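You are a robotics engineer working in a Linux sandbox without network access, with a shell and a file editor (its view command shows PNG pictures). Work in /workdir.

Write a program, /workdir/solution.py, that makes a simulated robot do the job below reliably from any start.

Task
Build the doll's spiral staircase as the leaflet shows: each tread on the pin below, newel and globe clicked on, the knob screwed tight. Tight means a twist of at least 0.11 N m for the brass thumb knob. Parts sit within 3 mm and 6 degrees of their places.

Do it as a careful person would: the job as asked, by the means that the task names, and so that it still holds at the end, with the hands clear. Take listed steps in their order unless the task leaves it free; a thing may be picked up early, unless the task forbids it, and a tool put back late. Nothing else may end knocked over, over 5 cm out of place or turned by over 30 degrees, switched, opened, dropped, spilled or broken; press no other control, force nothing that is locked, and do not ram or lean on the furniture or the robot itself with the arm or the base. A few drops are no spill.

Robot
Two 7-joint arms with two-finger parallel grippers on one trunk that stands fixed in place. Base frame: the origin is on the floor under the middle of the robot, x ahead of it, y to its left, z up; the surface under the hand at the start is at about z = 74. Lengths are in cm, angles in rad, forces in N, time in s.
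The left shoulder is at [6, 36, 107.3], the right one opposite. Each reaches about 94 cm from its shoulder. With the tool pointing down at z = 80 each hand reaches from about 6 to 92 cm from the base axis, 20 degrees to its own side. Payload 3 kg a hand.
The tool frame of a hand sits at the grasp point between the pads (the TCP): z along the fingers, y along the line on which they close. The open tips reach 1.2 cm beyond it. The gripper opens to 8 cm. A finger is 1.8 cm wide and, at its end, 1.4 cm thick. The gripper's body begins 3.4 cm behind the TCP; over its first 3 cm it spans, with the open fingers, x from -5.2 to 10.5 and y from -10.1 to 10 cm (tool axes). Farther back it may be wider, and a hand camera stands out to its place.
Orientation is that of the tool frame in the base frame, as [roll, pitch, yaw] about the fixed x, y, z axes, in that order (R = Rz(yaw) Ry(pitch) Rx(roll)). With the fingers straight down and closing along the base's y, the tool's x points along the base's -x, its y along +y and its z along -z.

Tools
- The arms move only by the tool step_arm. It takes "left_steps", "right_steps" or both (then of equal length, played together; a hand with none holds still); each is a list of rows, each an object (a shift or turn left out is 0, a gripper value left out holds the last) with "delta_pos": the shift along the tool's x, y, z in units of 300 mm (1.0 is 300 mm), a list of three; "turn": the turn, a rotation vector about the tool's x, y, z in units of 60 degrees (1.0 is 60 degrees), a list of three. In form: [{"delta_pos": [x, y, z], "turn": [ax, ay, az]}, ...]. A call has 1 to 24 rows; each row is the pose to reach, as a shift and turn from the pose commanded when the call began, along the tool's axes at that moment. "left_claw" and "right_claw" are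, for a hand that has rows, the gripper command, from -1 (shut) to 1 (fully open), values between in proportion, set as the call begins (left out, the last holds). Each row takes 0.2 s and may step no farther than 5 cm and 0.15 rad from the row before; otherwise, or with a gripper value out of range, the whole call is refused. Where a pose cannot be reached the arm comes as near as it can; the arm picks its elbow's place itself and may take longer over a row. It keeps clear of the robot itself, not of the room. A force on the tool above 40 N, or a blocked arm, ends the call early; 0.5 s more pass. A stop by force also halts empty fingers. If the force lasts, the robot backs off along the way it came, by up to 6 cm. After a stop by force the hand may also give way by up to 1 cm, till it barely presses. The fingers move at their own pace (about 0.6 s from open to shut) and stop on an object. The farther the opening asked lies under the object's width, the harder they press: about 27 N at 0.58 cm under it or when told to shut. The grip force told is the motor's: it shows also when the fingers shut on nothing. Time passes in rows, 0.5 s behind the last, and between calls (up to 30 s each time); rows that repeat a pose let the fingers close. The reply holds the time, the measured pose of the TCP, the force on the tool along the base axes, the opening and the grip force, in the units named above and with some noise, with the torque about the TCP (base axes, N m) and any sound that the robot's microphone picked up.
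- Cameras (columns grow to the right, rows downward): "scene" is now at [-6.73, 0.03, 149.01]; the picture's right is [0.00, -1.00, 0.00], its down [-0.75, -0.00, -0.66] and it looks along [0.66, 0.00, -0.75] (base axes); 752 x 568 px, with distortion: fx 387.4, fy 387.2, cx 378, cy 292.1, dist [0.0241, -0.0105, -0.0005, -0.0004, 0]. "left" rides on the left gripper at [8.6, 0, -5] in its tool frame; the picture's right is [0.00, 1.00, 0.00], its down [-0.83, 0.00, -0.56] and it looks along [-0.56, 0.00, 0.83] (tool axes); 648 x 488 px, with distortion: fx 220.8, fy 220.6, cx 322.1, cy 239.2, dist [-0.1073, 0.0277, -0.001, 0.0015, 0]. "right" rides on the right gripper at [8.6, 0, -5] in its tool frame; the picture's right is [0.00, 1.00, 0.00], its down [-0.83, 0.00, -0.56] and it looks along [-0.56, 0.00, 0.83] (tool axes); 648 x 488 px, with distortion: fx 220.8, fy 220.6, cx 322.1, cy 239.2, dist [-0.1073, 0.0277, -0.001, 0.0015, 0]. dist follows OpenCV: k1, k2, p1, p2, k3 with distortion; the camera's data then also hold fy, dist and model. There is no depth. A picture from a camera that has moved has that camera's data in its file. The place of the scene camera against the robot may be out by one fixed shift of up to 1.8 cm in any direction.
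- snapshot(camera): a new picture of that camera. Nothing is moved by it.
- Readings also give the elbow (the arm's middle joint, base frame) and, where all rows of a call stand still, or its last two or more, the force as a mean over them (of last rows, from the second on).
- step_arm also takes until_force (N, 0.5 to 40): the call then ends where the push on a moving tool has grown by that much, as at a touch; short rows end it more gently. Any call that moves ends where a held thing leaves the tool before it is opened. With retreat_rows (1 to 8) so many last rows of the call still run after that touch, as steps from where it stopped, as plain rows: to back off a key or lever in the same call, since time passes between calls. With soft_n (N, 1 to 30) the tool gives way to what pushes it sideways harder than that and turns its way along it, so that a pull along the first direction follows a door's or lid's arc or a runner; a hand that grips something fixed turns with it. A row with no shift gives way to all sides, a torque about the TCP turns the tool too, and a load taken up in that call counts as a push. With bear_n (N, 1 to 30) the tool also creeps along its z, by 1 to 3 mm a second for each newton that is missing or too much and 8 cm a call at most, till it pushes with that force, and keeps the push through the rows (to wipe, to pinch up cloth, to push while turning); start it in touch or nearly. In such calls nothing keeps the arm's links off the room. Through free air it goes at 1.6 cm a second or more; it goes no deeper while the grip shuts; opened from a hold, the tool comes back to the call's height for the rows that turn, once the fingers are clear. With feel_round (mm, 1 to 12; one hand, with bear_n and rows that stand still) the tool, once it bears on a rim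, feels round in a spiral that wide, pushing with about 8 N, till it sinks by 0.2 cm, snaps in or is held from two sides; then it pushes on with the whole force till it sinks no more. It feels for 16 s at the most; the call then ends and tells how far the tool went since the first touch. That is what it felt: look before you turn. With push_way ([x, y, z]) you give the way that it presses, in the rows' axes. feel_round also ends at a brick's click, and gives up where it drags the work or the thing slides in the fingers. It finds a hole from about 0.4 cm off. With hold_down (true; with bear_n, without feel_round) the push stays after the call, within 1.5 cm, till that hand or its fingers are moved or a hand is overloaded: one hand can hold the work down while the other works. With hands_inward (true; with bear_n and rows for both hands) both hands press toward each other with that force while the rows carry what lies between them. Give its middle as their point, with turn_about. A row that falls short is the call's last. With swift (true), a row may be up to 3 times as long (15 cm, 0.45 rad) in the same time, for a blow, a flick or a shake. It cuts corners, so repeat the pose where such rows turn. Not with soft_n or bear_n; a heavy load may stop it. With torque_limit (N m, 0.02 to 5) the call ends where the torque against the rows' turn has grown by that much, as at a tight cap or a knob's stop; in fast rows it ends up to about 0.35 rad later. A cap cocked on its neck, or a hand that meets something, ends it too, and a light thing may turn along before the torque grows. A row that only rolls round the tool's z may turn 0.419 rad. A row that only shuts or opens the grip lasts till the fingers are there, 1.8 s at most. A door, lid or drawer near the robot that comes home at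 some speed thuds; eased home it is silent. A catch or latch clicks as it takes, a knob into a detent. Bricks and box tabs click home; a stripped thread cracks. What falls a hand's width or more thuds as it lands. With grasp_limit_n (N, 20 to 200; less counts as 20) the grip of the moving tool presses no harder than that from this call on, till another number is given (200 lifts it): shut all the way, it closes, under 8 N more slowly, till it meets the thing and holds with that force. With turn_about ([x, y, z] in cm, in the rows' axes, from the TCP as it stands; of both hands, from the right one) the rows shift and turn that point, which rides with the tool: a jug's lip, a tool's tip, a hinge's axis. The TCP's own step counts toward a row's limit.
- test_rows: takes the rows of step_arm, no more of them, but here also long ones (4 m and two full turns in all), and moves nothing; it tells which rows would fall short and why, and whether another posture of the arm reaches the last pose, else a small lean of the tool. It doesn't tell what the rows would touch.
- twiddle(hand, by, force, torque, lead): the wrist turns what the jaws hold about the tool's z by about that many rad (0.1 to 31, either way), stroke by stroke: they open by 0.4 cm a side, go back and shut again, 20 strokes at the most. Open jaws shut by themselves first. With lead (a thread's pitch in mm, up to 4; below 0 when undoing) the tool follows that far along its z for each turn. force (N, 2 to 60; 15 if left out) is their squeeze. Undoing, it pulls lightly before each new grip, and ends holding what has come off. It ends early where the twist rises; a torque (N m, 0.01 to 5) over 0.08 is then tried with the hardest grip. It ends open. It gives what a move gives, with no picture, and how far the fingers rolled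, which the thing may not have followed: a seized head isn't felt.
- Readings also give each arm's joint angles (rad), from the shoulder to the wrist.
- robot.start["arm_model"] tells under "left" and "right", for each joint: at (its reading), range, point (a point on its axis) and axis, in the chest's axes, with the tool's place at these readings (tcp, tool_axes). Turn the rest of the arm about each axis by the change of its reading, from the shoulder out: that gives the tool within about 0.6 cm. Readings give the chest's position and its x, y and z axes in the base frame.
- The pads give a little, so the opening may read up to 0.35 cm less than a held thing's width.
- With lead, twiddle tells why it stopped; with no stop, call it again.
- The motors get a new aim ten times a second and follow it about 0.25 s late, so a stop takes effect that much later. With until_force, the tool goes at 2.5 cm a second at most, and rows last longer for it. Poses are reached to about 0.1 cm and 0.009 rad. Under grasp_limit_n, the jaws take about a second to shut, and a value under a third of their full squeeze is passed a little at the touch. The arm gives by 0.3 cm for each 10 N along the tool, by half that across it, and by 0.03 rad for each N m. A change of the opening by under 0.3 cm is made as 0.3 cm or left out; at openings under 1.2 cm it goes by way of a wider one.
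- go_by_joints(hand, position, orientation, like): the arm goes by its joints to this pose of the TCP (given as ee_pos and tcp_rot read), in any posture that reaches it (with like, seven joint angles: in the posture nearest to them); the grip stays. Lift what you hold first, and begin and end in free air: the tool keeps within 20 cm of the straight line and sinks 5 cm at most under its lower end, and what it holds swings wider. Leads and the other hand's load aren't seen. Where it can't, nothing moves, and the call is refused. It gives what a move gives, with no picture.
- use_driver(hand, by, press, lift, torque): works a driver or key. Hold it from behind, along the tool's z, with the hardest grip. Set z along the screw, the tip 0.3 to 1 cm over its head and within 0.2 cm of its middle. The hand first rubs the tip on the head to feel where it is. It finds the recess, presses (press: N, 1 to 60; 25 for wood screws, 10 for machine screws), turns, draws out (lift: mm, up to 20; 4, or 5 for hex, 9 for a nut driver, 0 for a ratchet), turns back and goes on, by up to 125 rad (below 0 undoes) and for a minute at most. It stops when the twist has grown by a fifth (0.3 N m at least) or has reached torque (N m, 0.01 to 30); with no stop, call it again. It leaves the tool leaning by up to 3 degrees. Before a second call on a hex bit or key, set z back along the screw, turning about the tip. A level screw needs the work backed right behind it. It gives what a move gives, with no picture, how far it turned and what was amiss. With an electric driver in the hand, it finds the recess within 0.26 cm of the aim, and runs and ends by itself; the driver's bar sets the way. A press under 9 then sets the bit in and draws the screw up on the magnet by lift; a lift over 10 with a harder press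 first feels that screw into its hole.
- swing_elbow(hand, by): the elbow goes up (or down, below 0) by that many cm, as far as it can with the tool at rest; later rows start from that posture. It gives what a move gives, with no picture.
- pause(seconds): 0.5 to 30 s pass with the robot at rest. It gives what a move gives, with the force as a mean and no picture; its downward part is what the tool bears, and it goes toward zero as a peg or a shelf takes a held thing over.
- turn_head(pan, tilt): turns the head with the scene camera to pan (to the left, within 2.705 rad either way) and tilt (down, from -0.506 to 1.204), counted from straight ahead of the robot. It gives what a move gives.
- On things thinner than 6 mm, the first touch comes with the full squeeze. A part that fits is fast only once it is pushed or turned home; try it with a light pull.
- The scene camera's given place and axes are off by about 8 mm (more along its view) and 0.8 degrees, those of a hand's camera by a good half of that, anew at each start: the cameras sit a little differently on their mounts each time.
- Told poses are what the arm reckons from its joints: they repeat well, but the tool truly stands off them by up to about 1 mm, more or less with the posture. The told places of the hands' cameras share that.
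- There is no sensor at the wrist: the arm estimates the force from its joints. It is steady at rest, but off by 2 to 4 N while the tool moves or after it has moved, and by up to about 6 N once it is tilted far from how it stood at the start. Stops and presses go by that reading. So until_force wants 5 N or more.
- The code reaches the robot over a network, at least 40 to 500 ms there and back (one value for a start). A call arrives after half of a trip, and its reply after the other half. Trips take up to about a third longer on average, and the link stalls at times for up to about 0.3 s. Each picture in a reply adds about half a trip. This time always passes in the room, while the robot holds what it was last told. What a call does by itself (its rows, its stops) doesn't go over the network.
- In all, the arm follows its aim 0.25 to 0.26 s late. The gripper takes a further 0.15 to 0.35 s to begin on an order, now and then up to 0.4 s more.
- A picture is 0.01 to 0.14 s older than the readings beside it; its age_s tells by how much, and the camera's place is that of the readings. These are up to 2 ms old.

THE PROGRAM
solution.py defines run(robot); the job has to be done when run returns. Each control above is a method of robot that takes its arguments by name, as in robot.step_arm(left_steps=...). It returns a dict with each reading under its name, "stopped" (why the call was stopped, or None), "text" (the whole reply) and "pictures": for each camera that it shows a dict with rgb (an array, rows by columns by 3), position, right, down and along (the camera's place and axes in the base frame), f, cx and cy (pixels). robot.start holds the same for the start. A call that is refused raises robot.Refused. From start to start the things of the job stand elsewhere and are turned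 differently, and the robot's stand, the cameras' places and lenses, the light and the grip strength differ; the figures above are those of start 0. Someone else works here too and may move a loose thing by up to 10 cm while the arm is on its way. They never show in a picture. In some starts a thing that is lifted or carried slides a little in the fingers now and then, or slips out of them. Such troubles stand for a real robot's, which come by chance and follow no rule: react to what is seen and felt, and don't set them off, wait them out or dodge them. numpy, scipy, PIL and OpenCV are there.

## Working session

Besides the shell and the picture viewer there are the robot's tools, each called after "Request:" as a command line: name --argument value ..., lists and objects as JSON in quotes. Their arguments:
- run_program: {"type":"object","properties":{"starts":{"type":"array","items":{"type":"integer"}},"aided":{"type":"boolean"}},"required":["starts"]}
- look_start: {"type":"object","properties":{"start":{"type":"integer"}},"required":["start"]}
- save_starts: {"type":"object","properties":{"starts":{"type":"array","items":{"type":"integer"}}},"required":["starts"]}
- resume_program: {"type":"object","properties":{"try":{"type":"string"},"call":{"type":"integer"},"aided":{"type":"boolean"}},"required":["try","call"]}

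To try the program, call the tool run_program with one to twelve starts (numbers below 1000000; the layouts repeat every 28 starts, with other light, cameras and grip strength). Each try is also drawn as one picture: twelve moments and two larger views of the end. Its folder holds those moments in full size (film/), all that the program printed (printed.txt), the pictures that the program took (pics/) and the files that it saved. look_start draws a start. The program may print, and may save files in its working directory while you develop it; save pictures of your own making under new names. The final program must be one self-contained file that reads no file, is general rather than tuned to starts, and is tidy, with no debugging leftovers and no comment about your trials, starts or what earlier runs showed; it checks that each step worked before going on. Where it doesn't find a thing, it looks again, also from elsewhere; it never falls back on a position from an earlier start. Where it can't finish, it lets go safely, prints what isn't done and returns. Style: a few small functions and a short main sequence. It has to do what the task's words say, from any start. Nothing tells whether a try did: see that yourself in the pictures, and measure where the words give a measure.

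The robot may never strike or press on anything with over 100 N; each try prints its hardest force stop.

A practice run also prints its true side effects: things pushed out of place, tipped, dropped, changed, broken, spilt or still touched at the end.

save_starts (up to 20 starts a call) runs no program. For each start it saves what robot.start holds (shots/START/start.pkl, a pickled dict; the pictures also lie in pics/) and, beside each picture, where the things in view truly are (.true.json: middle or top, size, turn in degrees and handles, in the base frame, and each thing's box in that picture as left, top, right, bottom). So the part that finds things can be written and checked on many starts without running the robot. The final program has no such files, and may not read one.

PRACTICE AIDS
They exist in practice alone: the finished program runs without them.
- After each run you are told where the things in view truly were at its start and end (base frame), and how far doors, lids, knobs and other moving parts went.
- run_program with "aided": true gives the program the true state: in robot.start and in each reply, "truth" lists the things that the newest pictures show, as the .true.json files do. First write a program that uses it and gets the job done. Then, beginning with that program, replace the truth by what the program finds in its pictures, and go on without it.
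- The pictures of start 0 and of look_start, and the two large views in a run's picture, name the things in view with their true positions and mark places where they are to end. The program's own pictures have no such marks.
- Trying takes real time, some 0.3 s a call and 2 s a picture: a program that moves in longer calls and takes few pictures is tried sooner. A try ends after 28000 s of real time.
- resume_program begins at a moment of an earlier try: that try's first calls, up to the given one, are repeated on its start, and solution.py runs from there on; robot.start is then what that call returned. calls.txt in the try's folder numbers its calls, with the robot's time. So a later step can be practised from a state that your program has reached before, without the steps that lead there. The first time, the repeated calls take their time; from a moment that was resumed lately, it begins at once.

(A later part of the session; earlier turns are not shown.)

```bash
cd /workdir; cat src/p5* src/p6* src/p7_*
```

```text
# ---------------------------------------------------------------- fitting a model to pictures

FIXED, WIDE, GOOD_FIT = 1e-4, (8, 6, 4, 3, 2, 2), 0.26


def likeness(rgb, colour):
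    """How much white-balanced pixels look like a colour, from 0 to 1."""
    mean, spread = COLOURS[colour]
    logs = np.log(rgb + 3)
    red, blue = logs[..., 0] - logs[..., 1], logs[..., 2] - logs[..., 1]
    return np.exp(-0.5 * (((red - mean[0]) / spread[0]) ** 2 + ((blue - mean[1]) / spread[1]) ** 2))


def finger_boxes(opening):
    """Middle and half size, in the tool's frame, of each finger's tip and root."""
    return [box for side in (-1, 1) for box in (((0, side * (opening / 2 + 0.7), 0.1), (0.95, 0.7, 1.1)),
                                                ((0, side * (opening / 2 + 1.8), -2.3), (1.05, 1.2, 1.3)))]


def in_sight(view, points):
    """Which points lie in the picture and are not hidden by the hand that took it."""
    seen = view.inside(view.project(points), 4)
    to_tool = inverse(view.tool)
    eye = carry(to_tool, view.eye)
    slope = 1 / (carry(to_tool, points) - eye + 1e-9)
    fingers = [] if view.opening is None else finger_boxes(view.opening)
    for middle, half in fingers + [((0, 0, -13.4), (2.0, 30, 10))]:
        faces = [(np.array(middle) + sign * (np.array(half) + 0.12) - eye) * slope for sign in (-1, 1)]
        enters, leaves = np.minimum(*faces).max(-1), np.maximum(*faces).min(-1)
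        seen &= (enters > leaves) | (enters > 1) | (leaves < 0)
    return seen


def outline(view, model, at):
    """Points on the model's visible colour edges, their outward directions and their colours."""
    zoom, spacing = 3, 1.5
    pixels = [view.project(carry(at, corners)) for corners, _ in model.pieces]
    low = np.concatenate(pixels).min(0) - 3
    size = np.minimum(np.concatenate(pixels).max(0) + 3 - low, 500)
    canvas = np.zeros(np.ceil(size[::-1] * zoom).astype(int), np.uint8)
    points, normals, inks = [], [], []
    order = range(len(pixels)) if carry(inverse(at), view.eye)[2] > 0 else reversed(range(len(pixels)))
    for index in order:
        (corners, colour), flat = model.pieces[index], pixels[index]
        ink = list(COLOURS).index(colour) + 1
        hull = cv2.convexHull(np.float32(flat), returnPoints=False)[:, 0]
        cv2.fillConvexPoly(canvas, np.int32((flat[hull] - low) * zoom * 8), ink, shift=3)
        following = np.roll(hull, -1)
        sides = flat[following] - flat[hull]
        ends = np.cumsum(np.linalg.norm(sides, axis=1))
        along = np.arange(0.5, min(ends[-1], 1500), spacing)
        side = np.searchsorted(ends, along)
        back = ((ends[side] - along) / np.linalg.norm(sides[side], axis=1))[:, None]
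        points.append(corners[following[side]] * (1 - back) + corners[hull[side]] * back)
        normals.append(unit(sides[side] @ [[0, -1], [1, 0]]))
        inks.append(np.full(len(side), ink))
    points, normals, inks = (np.concatenate(a) for a in (points, normals, inks))
    spots = view.project(carry(at, points))

    def ink_at(offset):
        cols, rows = np.rint((spots + offset * normals - low) * zoom).astype(int).T
        return canvas[np.clip(rows, 0, len(canvas) - 1), np.clip(cols, 0, canvas.shape[1] - 1)]

    keep = (ink_at(-0.7) == inks) & (ink_at(0.7) != inks) & (ink_at(1.6) != inks)
    keep &= in_sight(view, carry(at, points))
    return points[keep], normals[keep], inks[keep] - 1


def edges(view, spots, normals, colours, reach):
    """How far out from each spot the edge of its colour lies, in pixels, and how clear it is."""
    offsets = np.arange(-reach - 3, reach + 3.1, 0.5)
    strips = sample(view.smooth, spots[:, None] + offsets[:, None] * normals[:, None])
    tones = strips @ np.float32([[0.25, 0.7, 0.4], [0.25, 0, -0.8], [0.25, -0.7, 0.4]])
    change = np.gradient(tones, 0.5, axis=1)
    slope = np.linalg.norm(change, axis=2) / (0.5 * tones[..., 0] + 25)
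    fits, polarity = np.zeros(slope.shape), np.ones(slope.shape)
    for index in np.unique(colours):
        name, rows = list(COLOURS)[index], colours == index
        fits[rows] = likeness(strips[rows], name)
        if name in ("shade", "mahogany"):
            polarity[rows] = np.where(change[rows, :, 0] > 0, 1, 0.0 if name == "shade" else 0.5)

    def out(values, pixels):
        return np.roll(values, -int(2 * pixels), 1)[:, 6:-6]

    middle, offsets = out(slope, 0), offsets[6:-6]
    # A bright background bleeds into a dark part, so its colour is then read farther in.
    within = np.maximum.reduce([out(fits, -1), out(fits, -1.5), out(fits, -3) * (out(change[..., 0], 0) > 0)])
    score = (middle >= out(slope, -0.5)) * (middle > out(slope, 0.5)) * np.tanh(middle / 0.15) * out(polarity, 0)
    score *= (0.1 + 0.9 * within) * (1 - 0.6 * out(fits, 1.5) * (colours != list(COLOURS).index("shade"))[:, None])
    best = (score * np.exp(-0.5 * (offsets / reach) ** 2)).argmax(1)
    rows = np.arange(len(spots))
    before, peak, after = (slope[rows, best + k] for k in (5, 6, 7))
    fine = np.clip(0.25 * (after - before) / np.maximum(2 * peak - before - after, 1e-6), -0.25, 0.25)
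    return offsets[best] + fine, score[rows, best]


def nudged(at, model, change):
    """A pose shifted and turned about the model's middle."""
    middle = carry(at, model.middle)
    axes = turn(change[3:]) @ at[:3, :3]
    return pose(middle + change[:3] - axes @ model.middle, axes)


def fit(views, model, guess, slack=(1.0, 0.3), reaches=(5, 4, 3, 2, 2)):
    """The pose near a guess at which a model's outline suits the views, and how well (0 to 1).

    `slack` is how far the guess may be off, in cm and rad: one value each, or three.
    """
    stiffness = np.diag(np.concatenate([np.broadcast_to(s, 3) for s in slack]) ** -2.0)
    at, quality = guess, 0.0
    for reach in reaches:
        effects, gaps, weights = [], [], []
        for view in views:
            points, normals, colours = outline(view, model, at)
            if len(points) < 8:
                continue
            spots = view.project(carry(at, points))
            gap, weight = edges(view, spots, normals, colours, reach)
            shifted = [view.project(carry(nudged(at, model, 1e-3 * way), points)) for way in np.eye(6)]
            effects.append(np.sum((shifted - spots) * normals, 2).T * 1e3)
            gaps.append(gap)
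            weights.append(weight)
        if not gaps:
            return guess, 0.0
        effect, gap, weight = (np.concatenate(a) for a in (effects, gaps, weights))
        drift = np.r_[carry(at, model.middle) - carry(guess, model.middle), turn_vector(at[:3, :3] @ guess[:3, :3].T)]
        change = np.zeros(6)
        for tolerance in np.geomspace(0.7 * reach, 0.3 * reach, 5):
            trust = weight / (1 + ((gap - effect @ change) / tolerance) ** 2) ** 2 / reach
            change = np.linalg.solve(effect.T * trust @ effect + stiffness, effect.T * trust @ gap - stiffness @ drift)
        at = nudged(at, model, change)
        quality = np.mean(weight / (1 + (gap - effect @ change) ** 4))
    return at, quality


# ---------------------------------------------------------------- arms

DOWN = about("x", 180)[:3, :3]
EASY_POSTURE = np.array([0.0, 0.2, 0.0, 1.9, 0.0, 1.0, 0.0])
EMPTY = 0.15


def swing_and_twist(axes):
    """Splits a tool's attitude into a lean from straight down and a turn about the vertical."""
    hinge = np.cross(-UP, axes[:, 2])
    swing = unit(hinge) * np.arctan2(np.linalg.norm(hinge), -axes[2, 2])
    return swing, heading(turn(-swing) @ axes)


def eased(length):
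    """Shares of a move that is `length` full-speed rows long, with a soft start and stop."""
    count = int(np.ceil(1.6 * length)) + 1
    return (1 - np.cos(np.linspace(0, np.pi, count + 1)[1:])) / 2


def line(start, goal, shares):
    spin = turn_vector(start[:3, :3].T @ goal[:3, :3])
    return [pose(start[:3, 3] + s * (goal[:3, 3] - start[:3, 3]), start[:3, :3] @ turn(s * spin))
            for s in shares]


def rows_from(start, path):
    steps = [inverse(start) @ goal for goal in path]
    return [{"delta_pos": (step[:3, 3] / 30).tolist(),
             "turn": (turn_vector(step[:3, :3]) / (np.pi / 3)).tolist()} for step in steps]


class Arm:
    """One arm: its readings, its kinematics, its moves and its camera."""

    def __init__(self, robot, hand):
        self.robot, self.hand = robot, hand
        self.mount, self.cast = np.zeros(6), np.ones(3)
        self.side = 1 if hand == "left" else -1
        # The part in the fingers, its pose in the tool's frame, and the opening that frees it.
        self.load, self.held, self.wide = None, None, 8.0
        self.heard = ""
        model = robot.start["arm_model"][hand]
        chest = pose(robot.start["chest position"], np.transpose(robot.start["chest axes"]))
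        self.rest, self.limits = np.array(model["at"]), np.array(model["range"])
        self.pivots = carry(chest, model["point"])
        self.hinges = unit(np.array(model["axis"]) @ chest[:3, :3].T)
        self.rest_tool = chest @ pose(model["tcp"], np.transpose(model["tool_axes"]))
        self.read(robot.start)

    def read(self, reply):
        angles = reply[self.hand + "_tcp_rot"]
        self.aim = self.pose = pose(reply[self.hand + "_ee_pos"], Rotation.from_euler("xyz", angles).as_matrix())
        self.joints = np.array(reply[self.hand + "_joint angles"])
        self.force = np.array(reply[self.hand + "_force"])
        self.opening = reply[self.hand + "_grip_width"]
        self.heard += reply["text"].partition("heard:")[2]
        if self.load and self.opening < EMPTY:
            name, self.load = self.load.model.name, None
            raise Trouble(f"the {name} has slipped out of the fingers")
        return reply

    def call(self, control, **arguments):
        try:
            return self.read(getattr(self.robot, control)(**arguments))
        except self.robot.Refused as refusal:
            raise Trouble(f"the {self.hand} arm refused a move ({refusal})") from refusal

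    def to_hold(self, target, height=0.0):
        """The tool's pose that puts the held part at, or some height over, a target."""
        return moved(target, height * UP) @ inverse(self.held)

    def forward(self, joints):
        """Tool poses, and the places and axes of the joints, for rows of joint angles."""
        frame = np.tile(np.eye(4), (len(joints), 1, 1))
        pivots, hinges = [], []
        for pivot, hinge, angle in zip(self.pivots, self.hinges, (joints - self.rest).T):
            pivots.append(frame[:, :3, :3] @ pivot + frame[:, :3, 3])
            hinges.append(frame[:, :3, :3] @ hinge)
            step = np.tile(np.eye(4), (len(joints), 1, 1))
            step[:, :3, :3] = turn(angle[:, None] * hinge)
            step[:, :3, 3] = pivot - step[:, :3, :3] @ pivot
            frame = frame @ step
        return frame @ self.rest_tool, np.stack(pivots, 1), np.stack(hinges, 1)

    def postures(self, goals):
        """Elbow-up joint angles for tool poses, points along the forearm, and the reach to spare in cm."""
        goals = np.reshape(goals, (-1, 4, 4))
        joints = np.tile(EASY_POSTURE, (len(goals), 1))
        towards = goals[:, :3, 3] - 20 * goals[:, :3, 2] - self.pivots[0]
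        joints[:, 0] = joints[:, 2] = np.arctan2(towards[:, 1], towards[:, 0]) * self.hinges[0, 2] / 2
        for _ in range(25):
            tools, pivots, hinges = self.forward(joints)
            error = np.c_[goals[:, :3, 3] - tools[:, :3, 3], 30 * np.cross(tools[:, :3, 2], goals[:, :3, 2])]
            pointing = hinges - (hinges @ tools[:, :3, 2:3]) * tools[:, None, :3, 2]
            effect = np.concatenate([np.cross(hinges, tools[:, None, :3, 3] - pivots), 30 * pointing], 2)
            effect = effect[:, :6]
            push = np.linalg.solve(effect.transpose(0, 2, 1) @ effect + 4 * np.eye(6), error[..., None])
            step = (effect @ push)[..., 0]
            joints[:, :6] += step / np.maximum(1, 2 * np.abs(step).max(1, keepdims=True))
            joints = np.clip(joints, *self.limits.T)
            joints[:, 3] = np.maximum(joints[:, 3], 0.5)
        tools, pivots, hinges = self.forward(joints)
        roll = np.arctan2(np.sum(np.cross(tools[:, :3, 0], goals[:, :3, 0]) * hinges[:, 6], 1),
                          np.sum(tools[:, :3, 0] * goals[:, :3, 0], 1))
        middle = self.limits[6].mean()
        joints[:, 6] = middle + np.radians(wrap(np.degrees(roll - middle)))
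        stretch = np.linalg.norm(self.pivots[3] - self.pivots[0]) + np.linalg.norm(self.pivots[4] - self.pivots[3])
        spare = stretch - np.linalg.norm(pivots[:, 4] - pivots[:, 0], axis=1) - np.linalg.norm(error, axis=1)
        to_limit = np.minimum(joints - self.limits[:, 0], self.limits[:, 1] - joints).min(1)
        forearm = np.linspace(pivots[:, 3], pivots[:, 4], 9, axis=1)
        side_plate = forearm[:, 4:] - self.side * hinges[:, 5:6] * np.linspace(3, 7.5, 5)[:, None]
        links = np.concatenate([forearm, side_plate], 1)
        return joints, links, np.minimum(spare, 15 * (to_limit - 0.1))

    def wound(self):
        """How far the shoulder has wound away from the planned posture, in rad."""
        return np.abs(self.joints - self.postures(self.pose)[0][0])[:3].max()

    def sweep(self, start, goal, count=None):
        """A straight path on which the wrist rolls the way that its joint allows."""
        (swing, twist), (end_swing, end_twist) = swing_and_twist(start[:3, :3]), swing_and_twist(goal[:3, :3])
        joints = self.postures([start, goal])[0]
        roll = self.side * np.degrees(np.diff(joints[:, 6] - joints[:, 0])[0])
        roll += wrap(end_twist - twist - roll)
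        angle = abs(np.radians(roll)) + np.linalg.norm(end_swing - swing)
        shares = np.linspace(0, 1, count + 1)[1:] if count else eased(max(apart(start, goal)[0] / 4.8, angle / 0.145))
        return [pose(start[:3, 3] + s * (goal[:3, 3] - start[:3, 3]),
                     turn(swing + s * (end_swing - swing)) @ about("z", twist + s * roll)[:3, :3] @ DOWN)
                for s in shares]

    def follow(self, path, opening=None, **options):
        """Runs through a path; the last reply tells if it was stopped."""
        if opening is not None:
            options[self.hand + "_claw"] = float(np.clip(opening / 4 - 1, -1, 1))
        for first in range(0, len(path), 24):
            chunk = path[first:first + 24]
            reply = self.call("step_arm", **{self.hand + "_steps": rows_from(self.aim, chunk)}, **options)
            distance, angle = apart(self.pose, chunk[-1])
            if reply["stopped"] or distance > 1.0:
                break
            if distance < 0.15 and angle < 0.8:
                self.aim = line(chunk[-1], self.pose, [0.25])[0]
        return reply

    def run(self, path):
        """Runs through a path in free air; it must get to the end."""
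        stopped = self.follow(path)["stopped"]
        distance, angle = apart(self.pose, path[-1])
        if stopped or distance > 0.5 or angle > 3:
            raise Trouble(f"the {self.hand} arm fell short on its way ({stopped or 'out of reach'})")

    def glide(self, goal, pace=4.5, **options):
        """Moves straight, by at most `pace` cm a row."""
        distance, angle = apart(self.pose, goal)
        return self.follow(line(self.aim, goal, eased(max(distance / pace, angle / 8))) + [goal], **options)

    def grip(self, opening):
        return self.follow([self.aim], opening)

    def view(self):
        reply = self.robot.snapshot(camera=self.hand)
        view = View(reply["pictures"][self.hand], self.hand, self.pose, self.opening)
        return view.correct(self.mount).balance(self.cast)




# ---------------------------------------------------------------- room to move

TABLE_Z, MAT_HEIGHT = 74.0, 0.9
MAT = np.array([(-21.2, -38.8), (10.1, 38.8)])
# Middle and half size, in the tool's frame, of the gripper's body, its camera and the wrist.
BODY = [((0, 0, -7.2), (2.0, 10.2, 3.8)), ((0, 0, -9.5), (3.2, 10.2, 1.5)), ((-4.0, 0, -6.6), (1.3, 1.6, 1.8)),
        ((6.4, 0, -6.8), (4.4, 2.0, 2.2)), ((0, 0, -20), (4.6, 4.6, 9)), ((0, -6.5, -14), (3.5, 3.2, 3))]
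LINK_RADIUS = 6.0


class Thing:
    """A part, and where it is thought to be."""

    def __init__(self, model, at, placed=False):
        self.model, self.pose, self.placed = model, at, placed

    @property
    def cloud(self):
        return carry(self.pose, self.model.cloud)

    @property
    def middle(self):
        return carry(self.pose, self.model.middle)


def box_corners(boxes):
    signs = np.array(list(itertools.product((-1, 1), repeat=3)))
    return np.concatenate([np.array(middle) + signs * half for middle, half in boxes])


def box_gaps(tools, boxes, points):
    """For each tool pose, the least distance between boxes that ride on it and some points."""
    middles, halves = np.float32(boxes).transpose(1, 0, 2)
    gaps = []
    for at in tools:
        local = np.float32((points - at[:3, 3]) @ at[:3, :3])
        local = local[(np.abs(local[:, :2]).max(1) < 14) & (local[:, 2] < 5), None]
        outside = np.maximum(np.abs(local - middles) - halves, 0)
        gaps.append(np.sqrt(np.einsum("ijk,ijk->ij", outside, outside).min(initial=9)))
    return np.array(gaps)


def ride(tools, points):
    """Points of the tool's frame, for each of several tool poses."""
    return points @ tools[:, :3, :3].transpose(0, 2, 1) + tools[:, None, :3, 3]


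class Room:
    """The robot, the base of the staircase and the parts around it."""

    def __init__(self, robot):
        self.robot = robot
        self.arms = [Arm(robot, hand) for hand in HANDS]
        self.arms[0].other, self.arms[1].other = self.arms[::-1]
        self.floor, self.things = None, []

    def on_floor(self, point):
        return self.floor @ shift(*point)

    def level(self, points):
        """The height of the table, the mat or the floor under some points."""
        flat = carry(inverse(self.floor), points)[..., :2]
        on_mat = np.all((flat > MAT[0]) & (flat < MAT[1]), -1)
        below = np.where(chequer(flat) != 0, 0, FLOOR_HEIGHT - MAT_HEIGHT * on_mat)
        return self.floor[2, 3] - below

    def wall_gaps(self, points):
        """How far points are from the leaflet behind the floor, the back shelf and the side wall."""
        x, y, z = np.moveaxis(carry(inverse(self.floor), points), -1, 0)
        leaflet = np.maximum.reduce([(12.5 + 0.42 * z - x) * 0.92, np.abs(y) - 26, z - 27.5])
        return np.minimum.reduce([leaflet, 32 - x, y + 68])

    def lacks(self, model):
        return KIT[model] - sum(thing.model is model for thing in self.things)

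    def admit(self, thing):
        """Adds a part that was found, unless the kit has no more of them or its room is taken."""
        shared = [np.mean(cKDTree(other.cloud).query(thing.cloud)[0] < 0.45) for other in self.things]
        if self.lacks(thing.model) and max(shared, default=0) < 0.2:
            self.things.append(thing)

    def fixtures(self):
        """Points on the rod, the ring and the floor's rim."""
        along = np.linspace(-4, 4, 25)
        rim = np.array([point for a in along for b in (-4, 4) for point in ((a, b, 0), (b, a, 0))]) * [*SQUARE, 0]
        return carry(self.floor, np.concatenate([rim, ROD.cloud + ROD_FOOT, RING.cloud + RING_FOOT]))

    def obstacles(self, arm, skip):
        """Points on the base, the parked other hand and all parts but one."""
        clouds = [self.fixtures(), carry(self.parking(arm.other), box_corners(BODY))]
        return np.concatenate(clouds + [thing.cloud for thing in self.things if thing is not skip])

    def threaded(self, at):
        """How far down the rod a part at some pose is; 0 if it is not on it."""
        x, y, z = (inverse(self.on_floor(ROD_FOOT)) @ at)[:3, 3]
        return max(ROD_LENGTH - z, 0) * (np.hypot(x, y) < 0.7)

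    def margins(self, arm, tools, opening, grasped=None, with_load=True):
        """The gap round an arm and its reach to spare at tool poses; the fingers may be near a part to be grasped."""
        tools, fingers = np.array(tools), finger_boxes(opening)
        points = self.obstacles(arm, arm.load)
        _, links, spare = arm.postures(tools)
        tips, body = ride(tools, box_corners(fingers)), ride(tools, box_corners(BODY))
        tree = cKDTree(points)
        gaps = [box_gaps(tools, BODY + fingers, points),
                8 * (tips[..., 2] - self.level(tips) - 0.05).min(1), (body[..., 2] - self.level(body)).min(1),
                self.wall_gaps(np.concatenate([tips, body], 1)).min(1),
                np.minimum(self.wall_gaps(links), tree.query(links, distance_upper_bound=12)[0]).min(1) - LINK_RADIUS]
        if arm.load and with_load:
            load = ride(tools @ arm.held, arm.load.model.cloud)
            gaps += [self.wall_gaps(load).min(1), tree.query(load, distance_upper_bound=4)[0].min(1)]
        if grasped:
            gaps.append(3 * box_gaps(tools, BODY + fingers, grasped.cloud))
        return np.minimum.reduce(gaps), spare

    def detours(self, arm, goal, lowest):
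        """Ways up, across and down to a goal, the low and direct ones first."""
        start, home = arm.pose, arm.pivots[0] + [40, 0, 0]
        for height in np.arange(max(min(start[2, 3], goal[2, 3]), lowest), TABLE_Z + 46, 4):
            for pull in (0, 0.2, 0.6):
                tops = [moved(end, pull * (home - end[:3, 3]) * [1, 1, 0] + max(height - end[2, 3], 0) * UP)
                        for end in (start, goal)]
                yield [start, *tops, goal]

    def route(self, arm, goal):
        """A path to a goal that is clear of everything, if there is one."""
        hanging = 1 + goal[2, 3] - carry(goal @ arm.held, arm.load.model.cloud)[:, 2].min() if arm.load else 3.0
        end_gaps = self.margins(arm, [arm.pose, goal], arm.opening)[0]
        needed = [min(2.0, 0.7 * gap, gap - 0.1) for gap in (end_gaps[0], 9, end_gaps[1])]
        direct = [[arm.pose, arm.pose, goal, goal]] if apart(arm.pose, goal)[0] < 25 else []
        for corners in itertools.chain(direct, self.detours(arm, goal, TABLE_Z + 10 + hanging)):
            legs = [(a, b, gap) for a, b, gap in zip(corners, corners[1:], needed) if max(apart(a, b)) > 0.01]
            if all(self.is_clear(arm, *leg) for leg in legs):
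                return [step for a, b, _ in legs for step in arm.sweep(a, b)] + [goal]
        return None

    def travel(self, arm, goal):
        path = self.route(arm, goal)
        if not path:
            raise Trouble(f"no clear way for the {arm.hand} arm")
        arm.run(path)

    def is_clear(self, arm, start, end, gap):
        distance, angle = apart(start, end)
        gaps, spare = self.margins(arm, arm.sweep(start, end, int(distance / 2.5 + angle / 12) + 2), arm.opening)
        return gaps.min() >= gap and spare.min() > 0

    def parking(self, arm):
        return tool((61, self.floor[1, 3] + 46 * arm.side, TABLE_Z + 34), 180)

    def park(self, arm):
        """Takes a hand out of the way, to its own side, and sets its elbow back on top."""
        if apart(arm.pose, self.parking(arm))[0] > 1:
            self.travel(arm, self.parking(arm))
        if arm.wound() > 0.35:
            arm.call("go_by_joints", hand=arm.hand, position=arm.pose[:3, 3].tolist(),
                     orientation=Rotation.from_matrix(arm.pose[:3, :3]).as_euler("xyz").tolist(),
                     like=arm.postures(arm.pose)[0][0].tolist())

    def ready(self, arm):
        """Gives an arm the table to itself, in the posture that its moves are planned with."""
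        self.park(arm.other)
        if arm.wound() > 0.6:
            self.park(arm)
```

```bash
cd /workdir; cat src/p7s* src/p8*
```

```text
# ---------------------------------------------------------------- finding the loose parts

CELL, LAYER, LAYERS, BORDER = 0.3, 0.5, 14, 22
SEARCHED = ((-26, 22), (-54, 54))
LEVEL = ((0.4, 0.4, 0.05), (FIXED, FIXED, 0.15))
KIT = {LANDING: 1, TREAD: 11, TOPIARY: 1, NEWEL: 1, KNOB: 1, GLOBE: 1, COLLAR: 1}
LEANS = {TOPIARY: (0, 90), NEWEL: (0, 90), KNOB: (0, 40, 90, 135), GLOBE: (0,), COLLAR: (0, 45, 90)}


def attitudes(model):
    """The ways in which a part can rest, with its middle over the origin."""
    if model.round:
        rests = [about("y", angle) for angle in LEANS[model]]
    else:
        hull, downs = ConvexHull(model.points).equations, [-UP]
        depths = -(hull[:, :3] @ model.cloud.mean(0) + hull[:, 3])
        for normal, depth in zip(hull[:, :3], depths):
            if depth <= depths[hull[:, :3] @ normal > 0.95].min() and max(downs @ normal) < 0.95:
                downs.append(normal)
        rests = [pose(axes=Rotation.align_vectors([-UP], [down])[0].as_matrix()) for down in downs]
    for rest in rests:
        rest = moved(rest, -np.r_[carry(rest, model.middle)[:2], carry(rest, model.points)[:, 2].min()])
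        for angle in range(0, 360, 15 if not model.round else 30 if lean(rest) > 1 else 360):
            yield about("z", angle) @ rest


def colour_volume(room, views):
    """Layers of cells over the ground, and for each colour how much each cell looks like it."""
    x, y = np.meshgrid(*(np.arange(*span, CELL) for span in SEARCHED), indexing="ij")
    ground = carry(room.floor, np.stack([x, y, 0 * x], -1))
    ground[..., 2] = room.level(ground)
    cells = np.concatenate([ground + (layer + 0.5) * LAYER * UP for layer in range(LAYERS)])
    sums, total = dict.fromkeys(COLOURS, 0.0), 1e-5
    for view in views:
        rows, cols = view.rgb.shape[:2]
        coarse = np.mgrid[4:cols:8, 4:rows:8].T
        clear = in_sight(view, view.eye + 30 * view.rays(coarse)).reshape(coarse.shape[:2])
        clear = cv2.resize(cv2.erode(np.float32(clear), None), (cols, rows))
        pixels = view.project(cells)
        weight = sample(clear, pixels) / np.float32(np.sum((cells - view.eye) ** 2, -1))
        total = total + weight
        sums = {colour: sums[colour] + weight * sample(likeness(view.smooth, colour), pixels) for colour in COLOURS}
    volume = {colour: (sums[colour] / total).reshape(LAYERS, *x.shape) for colour in COLOURS}
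    # Beside the mat a part may also stick out at the mat's height.
    beside = ground[..., 2] < ground[..., 2].min() + 0.1
    for values in volume.values():
        values[:-2] = np.maximum(values[:-2], values[2:] * beside)
    return cells.reshape(LAYERS, *ground.shape), volume


def resemblance(volume, model, attitude):
    """For each ground cell, how much more of the part's colours show within it than around it."""
    scores, shares = [], []
    for colour, inner in model.bulk.items():
        inner = carry(attitude, inner)
        around = (inner[:, None] + polar(0.9, np.arange(0, 360, 45))).reshape(-1, 3)
        around = thinned(around[cKDTree(inner[:, :2]).query(around[:, :2])[0] > 0.75], 0.9)
        rows, cols = np.array(volume[colour].shape[1:]) - 2 * BORDER
        means = []
        for points in (inner, around):
            layers = np.clip(points[:, 2] // LAYER, 0, LAYERS - 1).astype(int)
            corners = np.clip(np.rint(points[:, :2] / CELL).astype(int) + BORDER, 0, 2 * BORDER)
            means.append(sum(volume[colour][layer, row:row + rows, col:col + cols]
                             for layer, (row, col) in zip(layers, corners)) / len(points))
        scores.append(means[0] - means[1])
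        shares.append(len(inner))
    return np.average(scores, 0, shares)


def grounded(room, model, at):
    """A pose set down on the ground and, where it overhangs a step, also tipped over that."""
    cloud = carry(at, model.cloud)
    foot = cloud[cloud[:, 2] < cloud[:, 2].min() + 0.3]
    centre, levels = foot.mean(0), room.level(foot)
    slope = np.linalg.lstsq((foot - centre)[:, :2], levels - levels.mean(), rcond=0.1)[0]
    for tip in [np.zeros(3), np.cross([*slope, 0], UP)][:1 + (np.ptp(levels) > 0)]:
        tipped = pose(centre, turn(tip)) @ pose(-centre) @ at
        cloud = carry(tipped, model.cloud)
        yield moved(tipped, (room.level(cloud) - cloud[:, 2]).max() * UP)


def candidates(room, ground, volume, model, rests):
    """Likely spots for a part, the likeliest first, each with its score and some rough poses."""
    scores = np.float32([resemblance(volume, model, rest) for rest in rests])
    best = scores.max(0) * (room.wall_gaps(ground) > 0)
    leans = np.round([lean(rest) for rest in rests])
    while best.max() > 0.1:
        distance = np.linalg.norm(ground - ground[np.unravel_index(best.argmax(), best.shape)], axis=2)
        near = distance < 2.6
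        local = scores[:, near]
        ranked = np.argsort(-local.max(1))[:len(rests) if model.round else 16]
        chosen = [k for angle in np.unique(leans) for k in ranked[leans[ranked] == angle][:4]]
        rough = [pose(ground[near][local[k].argmax()], room.floor[:3, :3]) @ rests[k] for k in chosen]
        yield best.max(), [at for guess in rough for at in grounded(room, model, guess)]
        best[distance < (2.6 if model.round else 4.5)] = 0


def best_of(views, model, guesses, reaches):
    return max([fit(views, model, guess, (0.8, 0.3), reaches) for guess in guesses], key=lambda found: found[1])


def best_fit(room, views, model, guesses):
    """The best outline fit from several rough poses; a part that stands flat is set level."""
    middle = carry(guesses[0], model.middle[None])
    views = [view for view in views if in_sight(view, middle)[0]]
    views = sorted(views, key=lambda view: np.linalg.norm(view.eye - middle))[:7]
    at, _ = best_of(views[:4], model, guesses, WIDE[1:5])
    # The balusters can also match one place too far round.
    at, quality = best_of(views, model, [at @ about("z", angle) for angle in ((0,) if model.round else (-7, 0, 7))], WIDE[2:])
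    if model is GLOBE:
        at = pose(carry(at, model.middle) - model.middle)
    if model is COLLAR and lean(at) > 90:
        at = at @ pose(2 * model.middle) @ about("x", 180)
    flat, *overhanging = grounded(room, model, pose(at[:3, 3]) @ about("z", heading(at)))
    if lean(at) < (5 if overhanging else 20) and apart(at, flat)[0] < 0.6:
        return fit(views, model, flat, LEVEL, WIDE[2:])
    return at, quality


def find_parts(room, views):
    """Adds to the room's things the parts of the kit that it lacks, as far as the views show them."""
    cells, colours = colour_volume(room, views)
    for fallen in (False, False, True):
        known = np.concatenate([room.fixtures()] + [thing.cloud for thing in room.things])
        free = cKDTree(known).query(cells, distance_upper_bound=1.2)[0] > 1.2
        volume = {colour: np.pad(values * free, [(0, 0)] + [(BORDER, BORDER)] * 2, "edge") for colour, values in colours.items()}
        offers = []
        for model in filter(room.lacks, KIT):
            rests = [rest for rest in attitudes(model) if fallen or model.round or lean(rest) < 1]
            spots = candidates(room, cells[0] - LAYER / 2 * UP, volume, model, rests)
            for score, guesses in itertools.islice(spots, room.lacks(model) + 3):
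                at, quality = best_fit(room, views, model, guesses)
                offers += [(quality + score / 2, Thing(model, at))] * int(quality > GOOD_FIT)
        for _, thing in sorted(offers, key=lambda offer: -offer[0]):
            room.admit(thing)


# Where the hand cameras look from, in the floor's frame and mirrored for the right hand: x, y, z, facing, tilt.
LOOKOUTS = [(-25, 38, 24, 180, 0), (-12, 38, 24, 180, 0), (-2, 32, 24, 180, 0), (-12, 19, 24, 180, 0),
            (-25, 19, 24, 180, 0), (-28, 2, 22, 180, 0), (-18, 4, 21, 170, 0), (-18, 0, 34, 180, 25),
            (-6, 18, 34, 110, 30), (-2, 21, 21, 95, 5)]
MORE_LOOKOUTS = [(-30, 48, 22, 170, 10), (-16, 50, 22, 170, 10), (-3, 46, 22, 170, 0), (2, 36, 22, 110, 15),
                 (-14, 30, 22, 150, 25), (-22, 26, 20, 120, 25), (-24, 8, 19, 180, 20), (-8, 10, 34, 180, 15)]


def survey(room, lookouts):
    """Pictures from those lookouts that each hand can reach."""
    views = []
    for arm in room.arms:
        room.ready(arm)
        arm.grip(8)
        for x, y, z, facing, tilt in lookouts:
            goal = room.floor @ tool((x, arm.side * y, z), arm.side * facing, tilt) @ shift(*-CAMERA)
            route = np.min(room.margins(arm, [goal], 8)) > 2.5 and room.route(arm, goal)
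            if route:
                arm.run(route)
                views.append(arm.view())
    return views


def take_stock(room, place=None, views=()):
    """Finds all the loose parts anew; one may be on its way into a place."""
    views = list(views) or survey(room, LOOKOUTS)
    for more in ([], MORE_LOOKOUTS):
        views += survey(room, more) if more else []
        room.things = [thing for thing in room.things if thing.placed]
        if place:
            at, quality = best_fit(room, views, place.model, place.on_the_way())
            if quality > GOOD_FIT + 0.05 and np.linalg.norm((at - place.pose)[:2, 3]) < 0.6:
                room.admit(Thing(place.model, at))
        find_parts(room, views)
        if not any(map(room.lacks, KIT)):
            break


def find_floor(room):
    """Draws the hands back and finds the floor roughly, turning the head if need be."""
    for arm in room.arms:
        arm.glide(moved(arm.pose, max(TABLE_Z + 34 - arm.pose[2, 3], 0) * UP))
        arm.run(arm.sweep(arm.pose, tool((52, 42 * arm.side, TABLE_Z + 34), 180)))
    for pan in (0.0, 0.5, -0.5):
        room.robot.turn_head(pan=pan, tilt=0.85)
        score, floor = spot_floor(View(room.robot.snapshot(camera="scene")["pictures"]["scene"]), TABLE_Z)
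        if score > 0.3:
            return floor
    raise Trouble("the chequered floor is not in sight")


def get_bearings(room):
    """Finds the floor, calibrates the hand cameras on it and finds the parts."""
    room.floor = find_floor(room)
    views = survey(room, LOOKOUTS)
    room.floor, mounts = calibrate(views, TABLE_Z)
    for arm in room.arms:
        own = [view for view in views if view.hand == arm.hand]
        arm.mount, arm.cast = mounts[arm.hand], colour_cast(own, room.floor)
        for view in own:
            view.balance(arm.cast)
    take_stock(room, views=views)




# ---------------------------------------------------------------- choosing a grasp

LOOK_HEIGHT = 7.0
CLICKING = (NEWEL, GLOBE)


class Grasp:
    """Where the tool sits on a part, how wide the part is there, and how unwelcome that hold is."""

    def __init__(self, kind, site, tilt, back, width, cost):
        self.pose = site @ tool((0, 0, 0), 0, tilt) @ shift(z=-back)
        self.kind, self.tilt, self.width, self.cost = kind, tilt, width, cost
        self.opening = width + 1.7


def rail_grasps(degrees):
    site = about("z", degrees) @ shift(RAIL_RADIUS - 0.05, 0, rail_height(min(degrees, 30)) - 0.1)
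    return [Grasp("rail", site @ about("z", facing), tilt, 0.0, 0.36, abs(tilt - 35) / 150)
            for facing in (-90, 90) for tilt in (-55, -45, -30, -15, 0, 15, 30, 45, 55, 65)]


def hub_grasps(degrees):
    return [Grasp("hub", about("z", degrees + facing) @ shift(z=1.0), tilt, 0.65, 1.84, 0.8)
            for facing in (0, 180) for tilt in range(-60, 61, 20)]


def waist_grasps(height, width, backs):
    return [Grasp("waist", shift(z=height), tilt, back, width, abs(tilt) / 50 + back / 2)
            for tilt in range(-90, 91, 15) for back in backs]


GRASPS = {TREAD: rail_grasps(22.5) + hub_grasps(15),
          LANDING: rail_grasps(22.5) + rail_grasps(37.5) + hub_grasps(30),
          TOPIARY: waist_grasps(2.9, 2.36, (0, 0.7)), NEWEL: waist_grasps(4.1, 1.22, (0, 0.8)),
          GLOBE: waist_grasps(0.95, 1.74, (0.5, 0.8)), COLLAR: waist_grasps(1.0, 1.76, (0.4, 0.55, 0.8)),
          KNOB: waist_grasps(0.85, 2.42, (0.55, 0.8))}


def backed(at, distance):
    """A tool's pose drawn between up and back, the way that open fingers slide off a part."""
    return moved(at, distance * unit(UP - at[2, 1] * at[:3, 1] - 0.5 * at[:3, 2]))


def ease(room, arm, thing, grasp, at, rise=0.0):
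    """How roomy a grasp is on a part at a pose, and that pose, turned as suits best if the part is round.

    The hand must also be free while it lifts the part by `rise`.
    """
    options = at @ np.array([about("z", angle) for angle in range(0, 360, 15 if thing.model.round else 360)])
    tools = options @ grasp.pose
    others = copy.copy(room)
    others.things = [other for other in room.things if other is not thing]
    stages = [backed(t, height) for height in (0, 3, LOOK_HEIGHT) for t in tools]
    stages += [moved(t, height * UP) for height in np.arange(rise, 2, -4) for t in tools]
    margins = others.margins(arm, stages, grasp.opening, Thing(thing.model, at))
    gap, spare = np.reshape(margins, (2, -1, len(options))).min(1)
    score = np.minimum(gap, 1.5) + np.minimum(spare, 6) / 6 + 0.05 * np.minimum(gap, 3) + 0.01 * np.minimum(spare, 15)
    score -= 0.04 * max(-arm.side * at[1, 3] - 13, 0)
    score[(gap < 0.35) | (spare < 0.5)] = -np.inf
    return score.max(), options[score.argmax()]


class Plan:
    """One arm taking one part from its start to a target."""

    def __init__(self, score, arm, thing, grasp, start, place, target):
        self.score, self.arm, self.thing, self.grasp = score, arm, thing, grasp
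        self.start, self.place, self.target = start, place, target


class Place:
    """Where a part is to go, the pin, ring or rod that guides it there, and the grasps that suit."""

    def __init__(self, room, model, at, guide=None, allowed=lambda grasp: True):
        self.room, self.model, self.pose, self.guide = room, model, at, guide
        self.grasps = sorted(filter(allowed, GRASPS[model]), key=lambda grasp: grasp.cost)
        self.rise = carry(guide.pose, guide.model.points)[:, 2].max() - at[2, 3] if guide else 0.0
        self.known, self.clicked = {}, False

    def loose(self):
        """The parts that could go here."""
        return [thing for thing in self.room.things if thing.model is self.model and not thing.placed]

    def holds(self, thing):
        """Whether a part sits in this place, and has clicked on if it is of that kind."""
        distance, angle = apart(thing.pose, self.pose)
        if self.model in CLICKING:
            return self.clicked and distance < 0.7
        return distance < 0.45 and (lean(thing.pose) if self.model.round else angle) < 5

    def on_the_way(self):
        """Rough poses of a part that was lost on its way down into this place."""
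        return [self.pose @ shift(z=height) @ about("z", angle) for height in np.arange(0, self.rise, 0.8)
                for angle in ((0,) if self.model.round else (0, -12, 12))]

    def plan(self, things):
        """The roomiest way to bring one of some like parts here, if there is any."""
        best = None
        for grasp, arm in itertools.product(self.grasps, self.room.arms):
            if best and best.score > 2.5 - grasp.cost:
                break
            if (grasp, arm) not in self.known:
                self.known[grasp, arm] = ease(self.room, arm, things[0], grasp, self.pose, self.rise + 1)
            at_target, target = self.known[grasp, arm]
            for thing in things if np.isfinite(at_target) else []:
                at_start, start = ease(self.room, arm, thing, grasp, thing.pose, self.room.threaded(thing.pose))
                score = 0.8 * min(at_start, at_target) + 0.1 * (at_start + at_target) - grasp.cost
                if score > (best.score if best else -np.inf):
                    best = Plan(score, arm, thing, grasp, start, self, target)
        return best


def standing_places(room, model, count):
    """Upright poses for a part at some well-spaced spots on the mat, the emptiest first."""
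    spots = carry(room.floor, [(x, y, MAT_HEIGHT - FLOOR_HEIGHT) for x in (-15.5, -11, -6, 0) for y in range(-30, 31, 3)
                               if x < -15 or abs(y) > 17])
    loads = [arm.load for arm in room.arms]
    taken = np.concatenate([room.fixtures()] + [thing.cloud for thing in room.things if thing not in loads])
    space = cKDTree(taken[:, :2]).query(spots[:, :2])[0]
    chosen = []
    for index in np.argsort(-np.minimum(space, 13) + 0.03 * np.abs(spots[:, 1] - room.floor[1, 3])):
        if space[index] > (3.5 if model.round else 5.5) and all(np.linalg.norm(spots[index] - spot) > 10 for spot in chosen):
            chosen.append(spots[index])
    return [pose(spot) @ about("z", angle) @ shift(*-model.middle[:2])
            for spot in chosen[:count] for angle in range(0, 360, 45)]


def plan_stopover(room, things, place):
    """A way to stand one of some like parts on the mat so that it can go on from there to its place."""
    model, best = place.model, None
    onward = [place.plan([Thing(model, at)]) for at in standing_places(room, model, 4)[::8 if model.round else 1]]
    for plan in sorted(filter(None, onward), key=lambda plan: -plan.score)[:8]:
        first = Place(room, model, plan.thing.pose).plan(things)
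        if first:
            first.score = min(first.score + 0.5, plan.score)
            best = first if best is None or first.score > best.score else best
        if best and best.score >= plan.score:
            break
    return best
```

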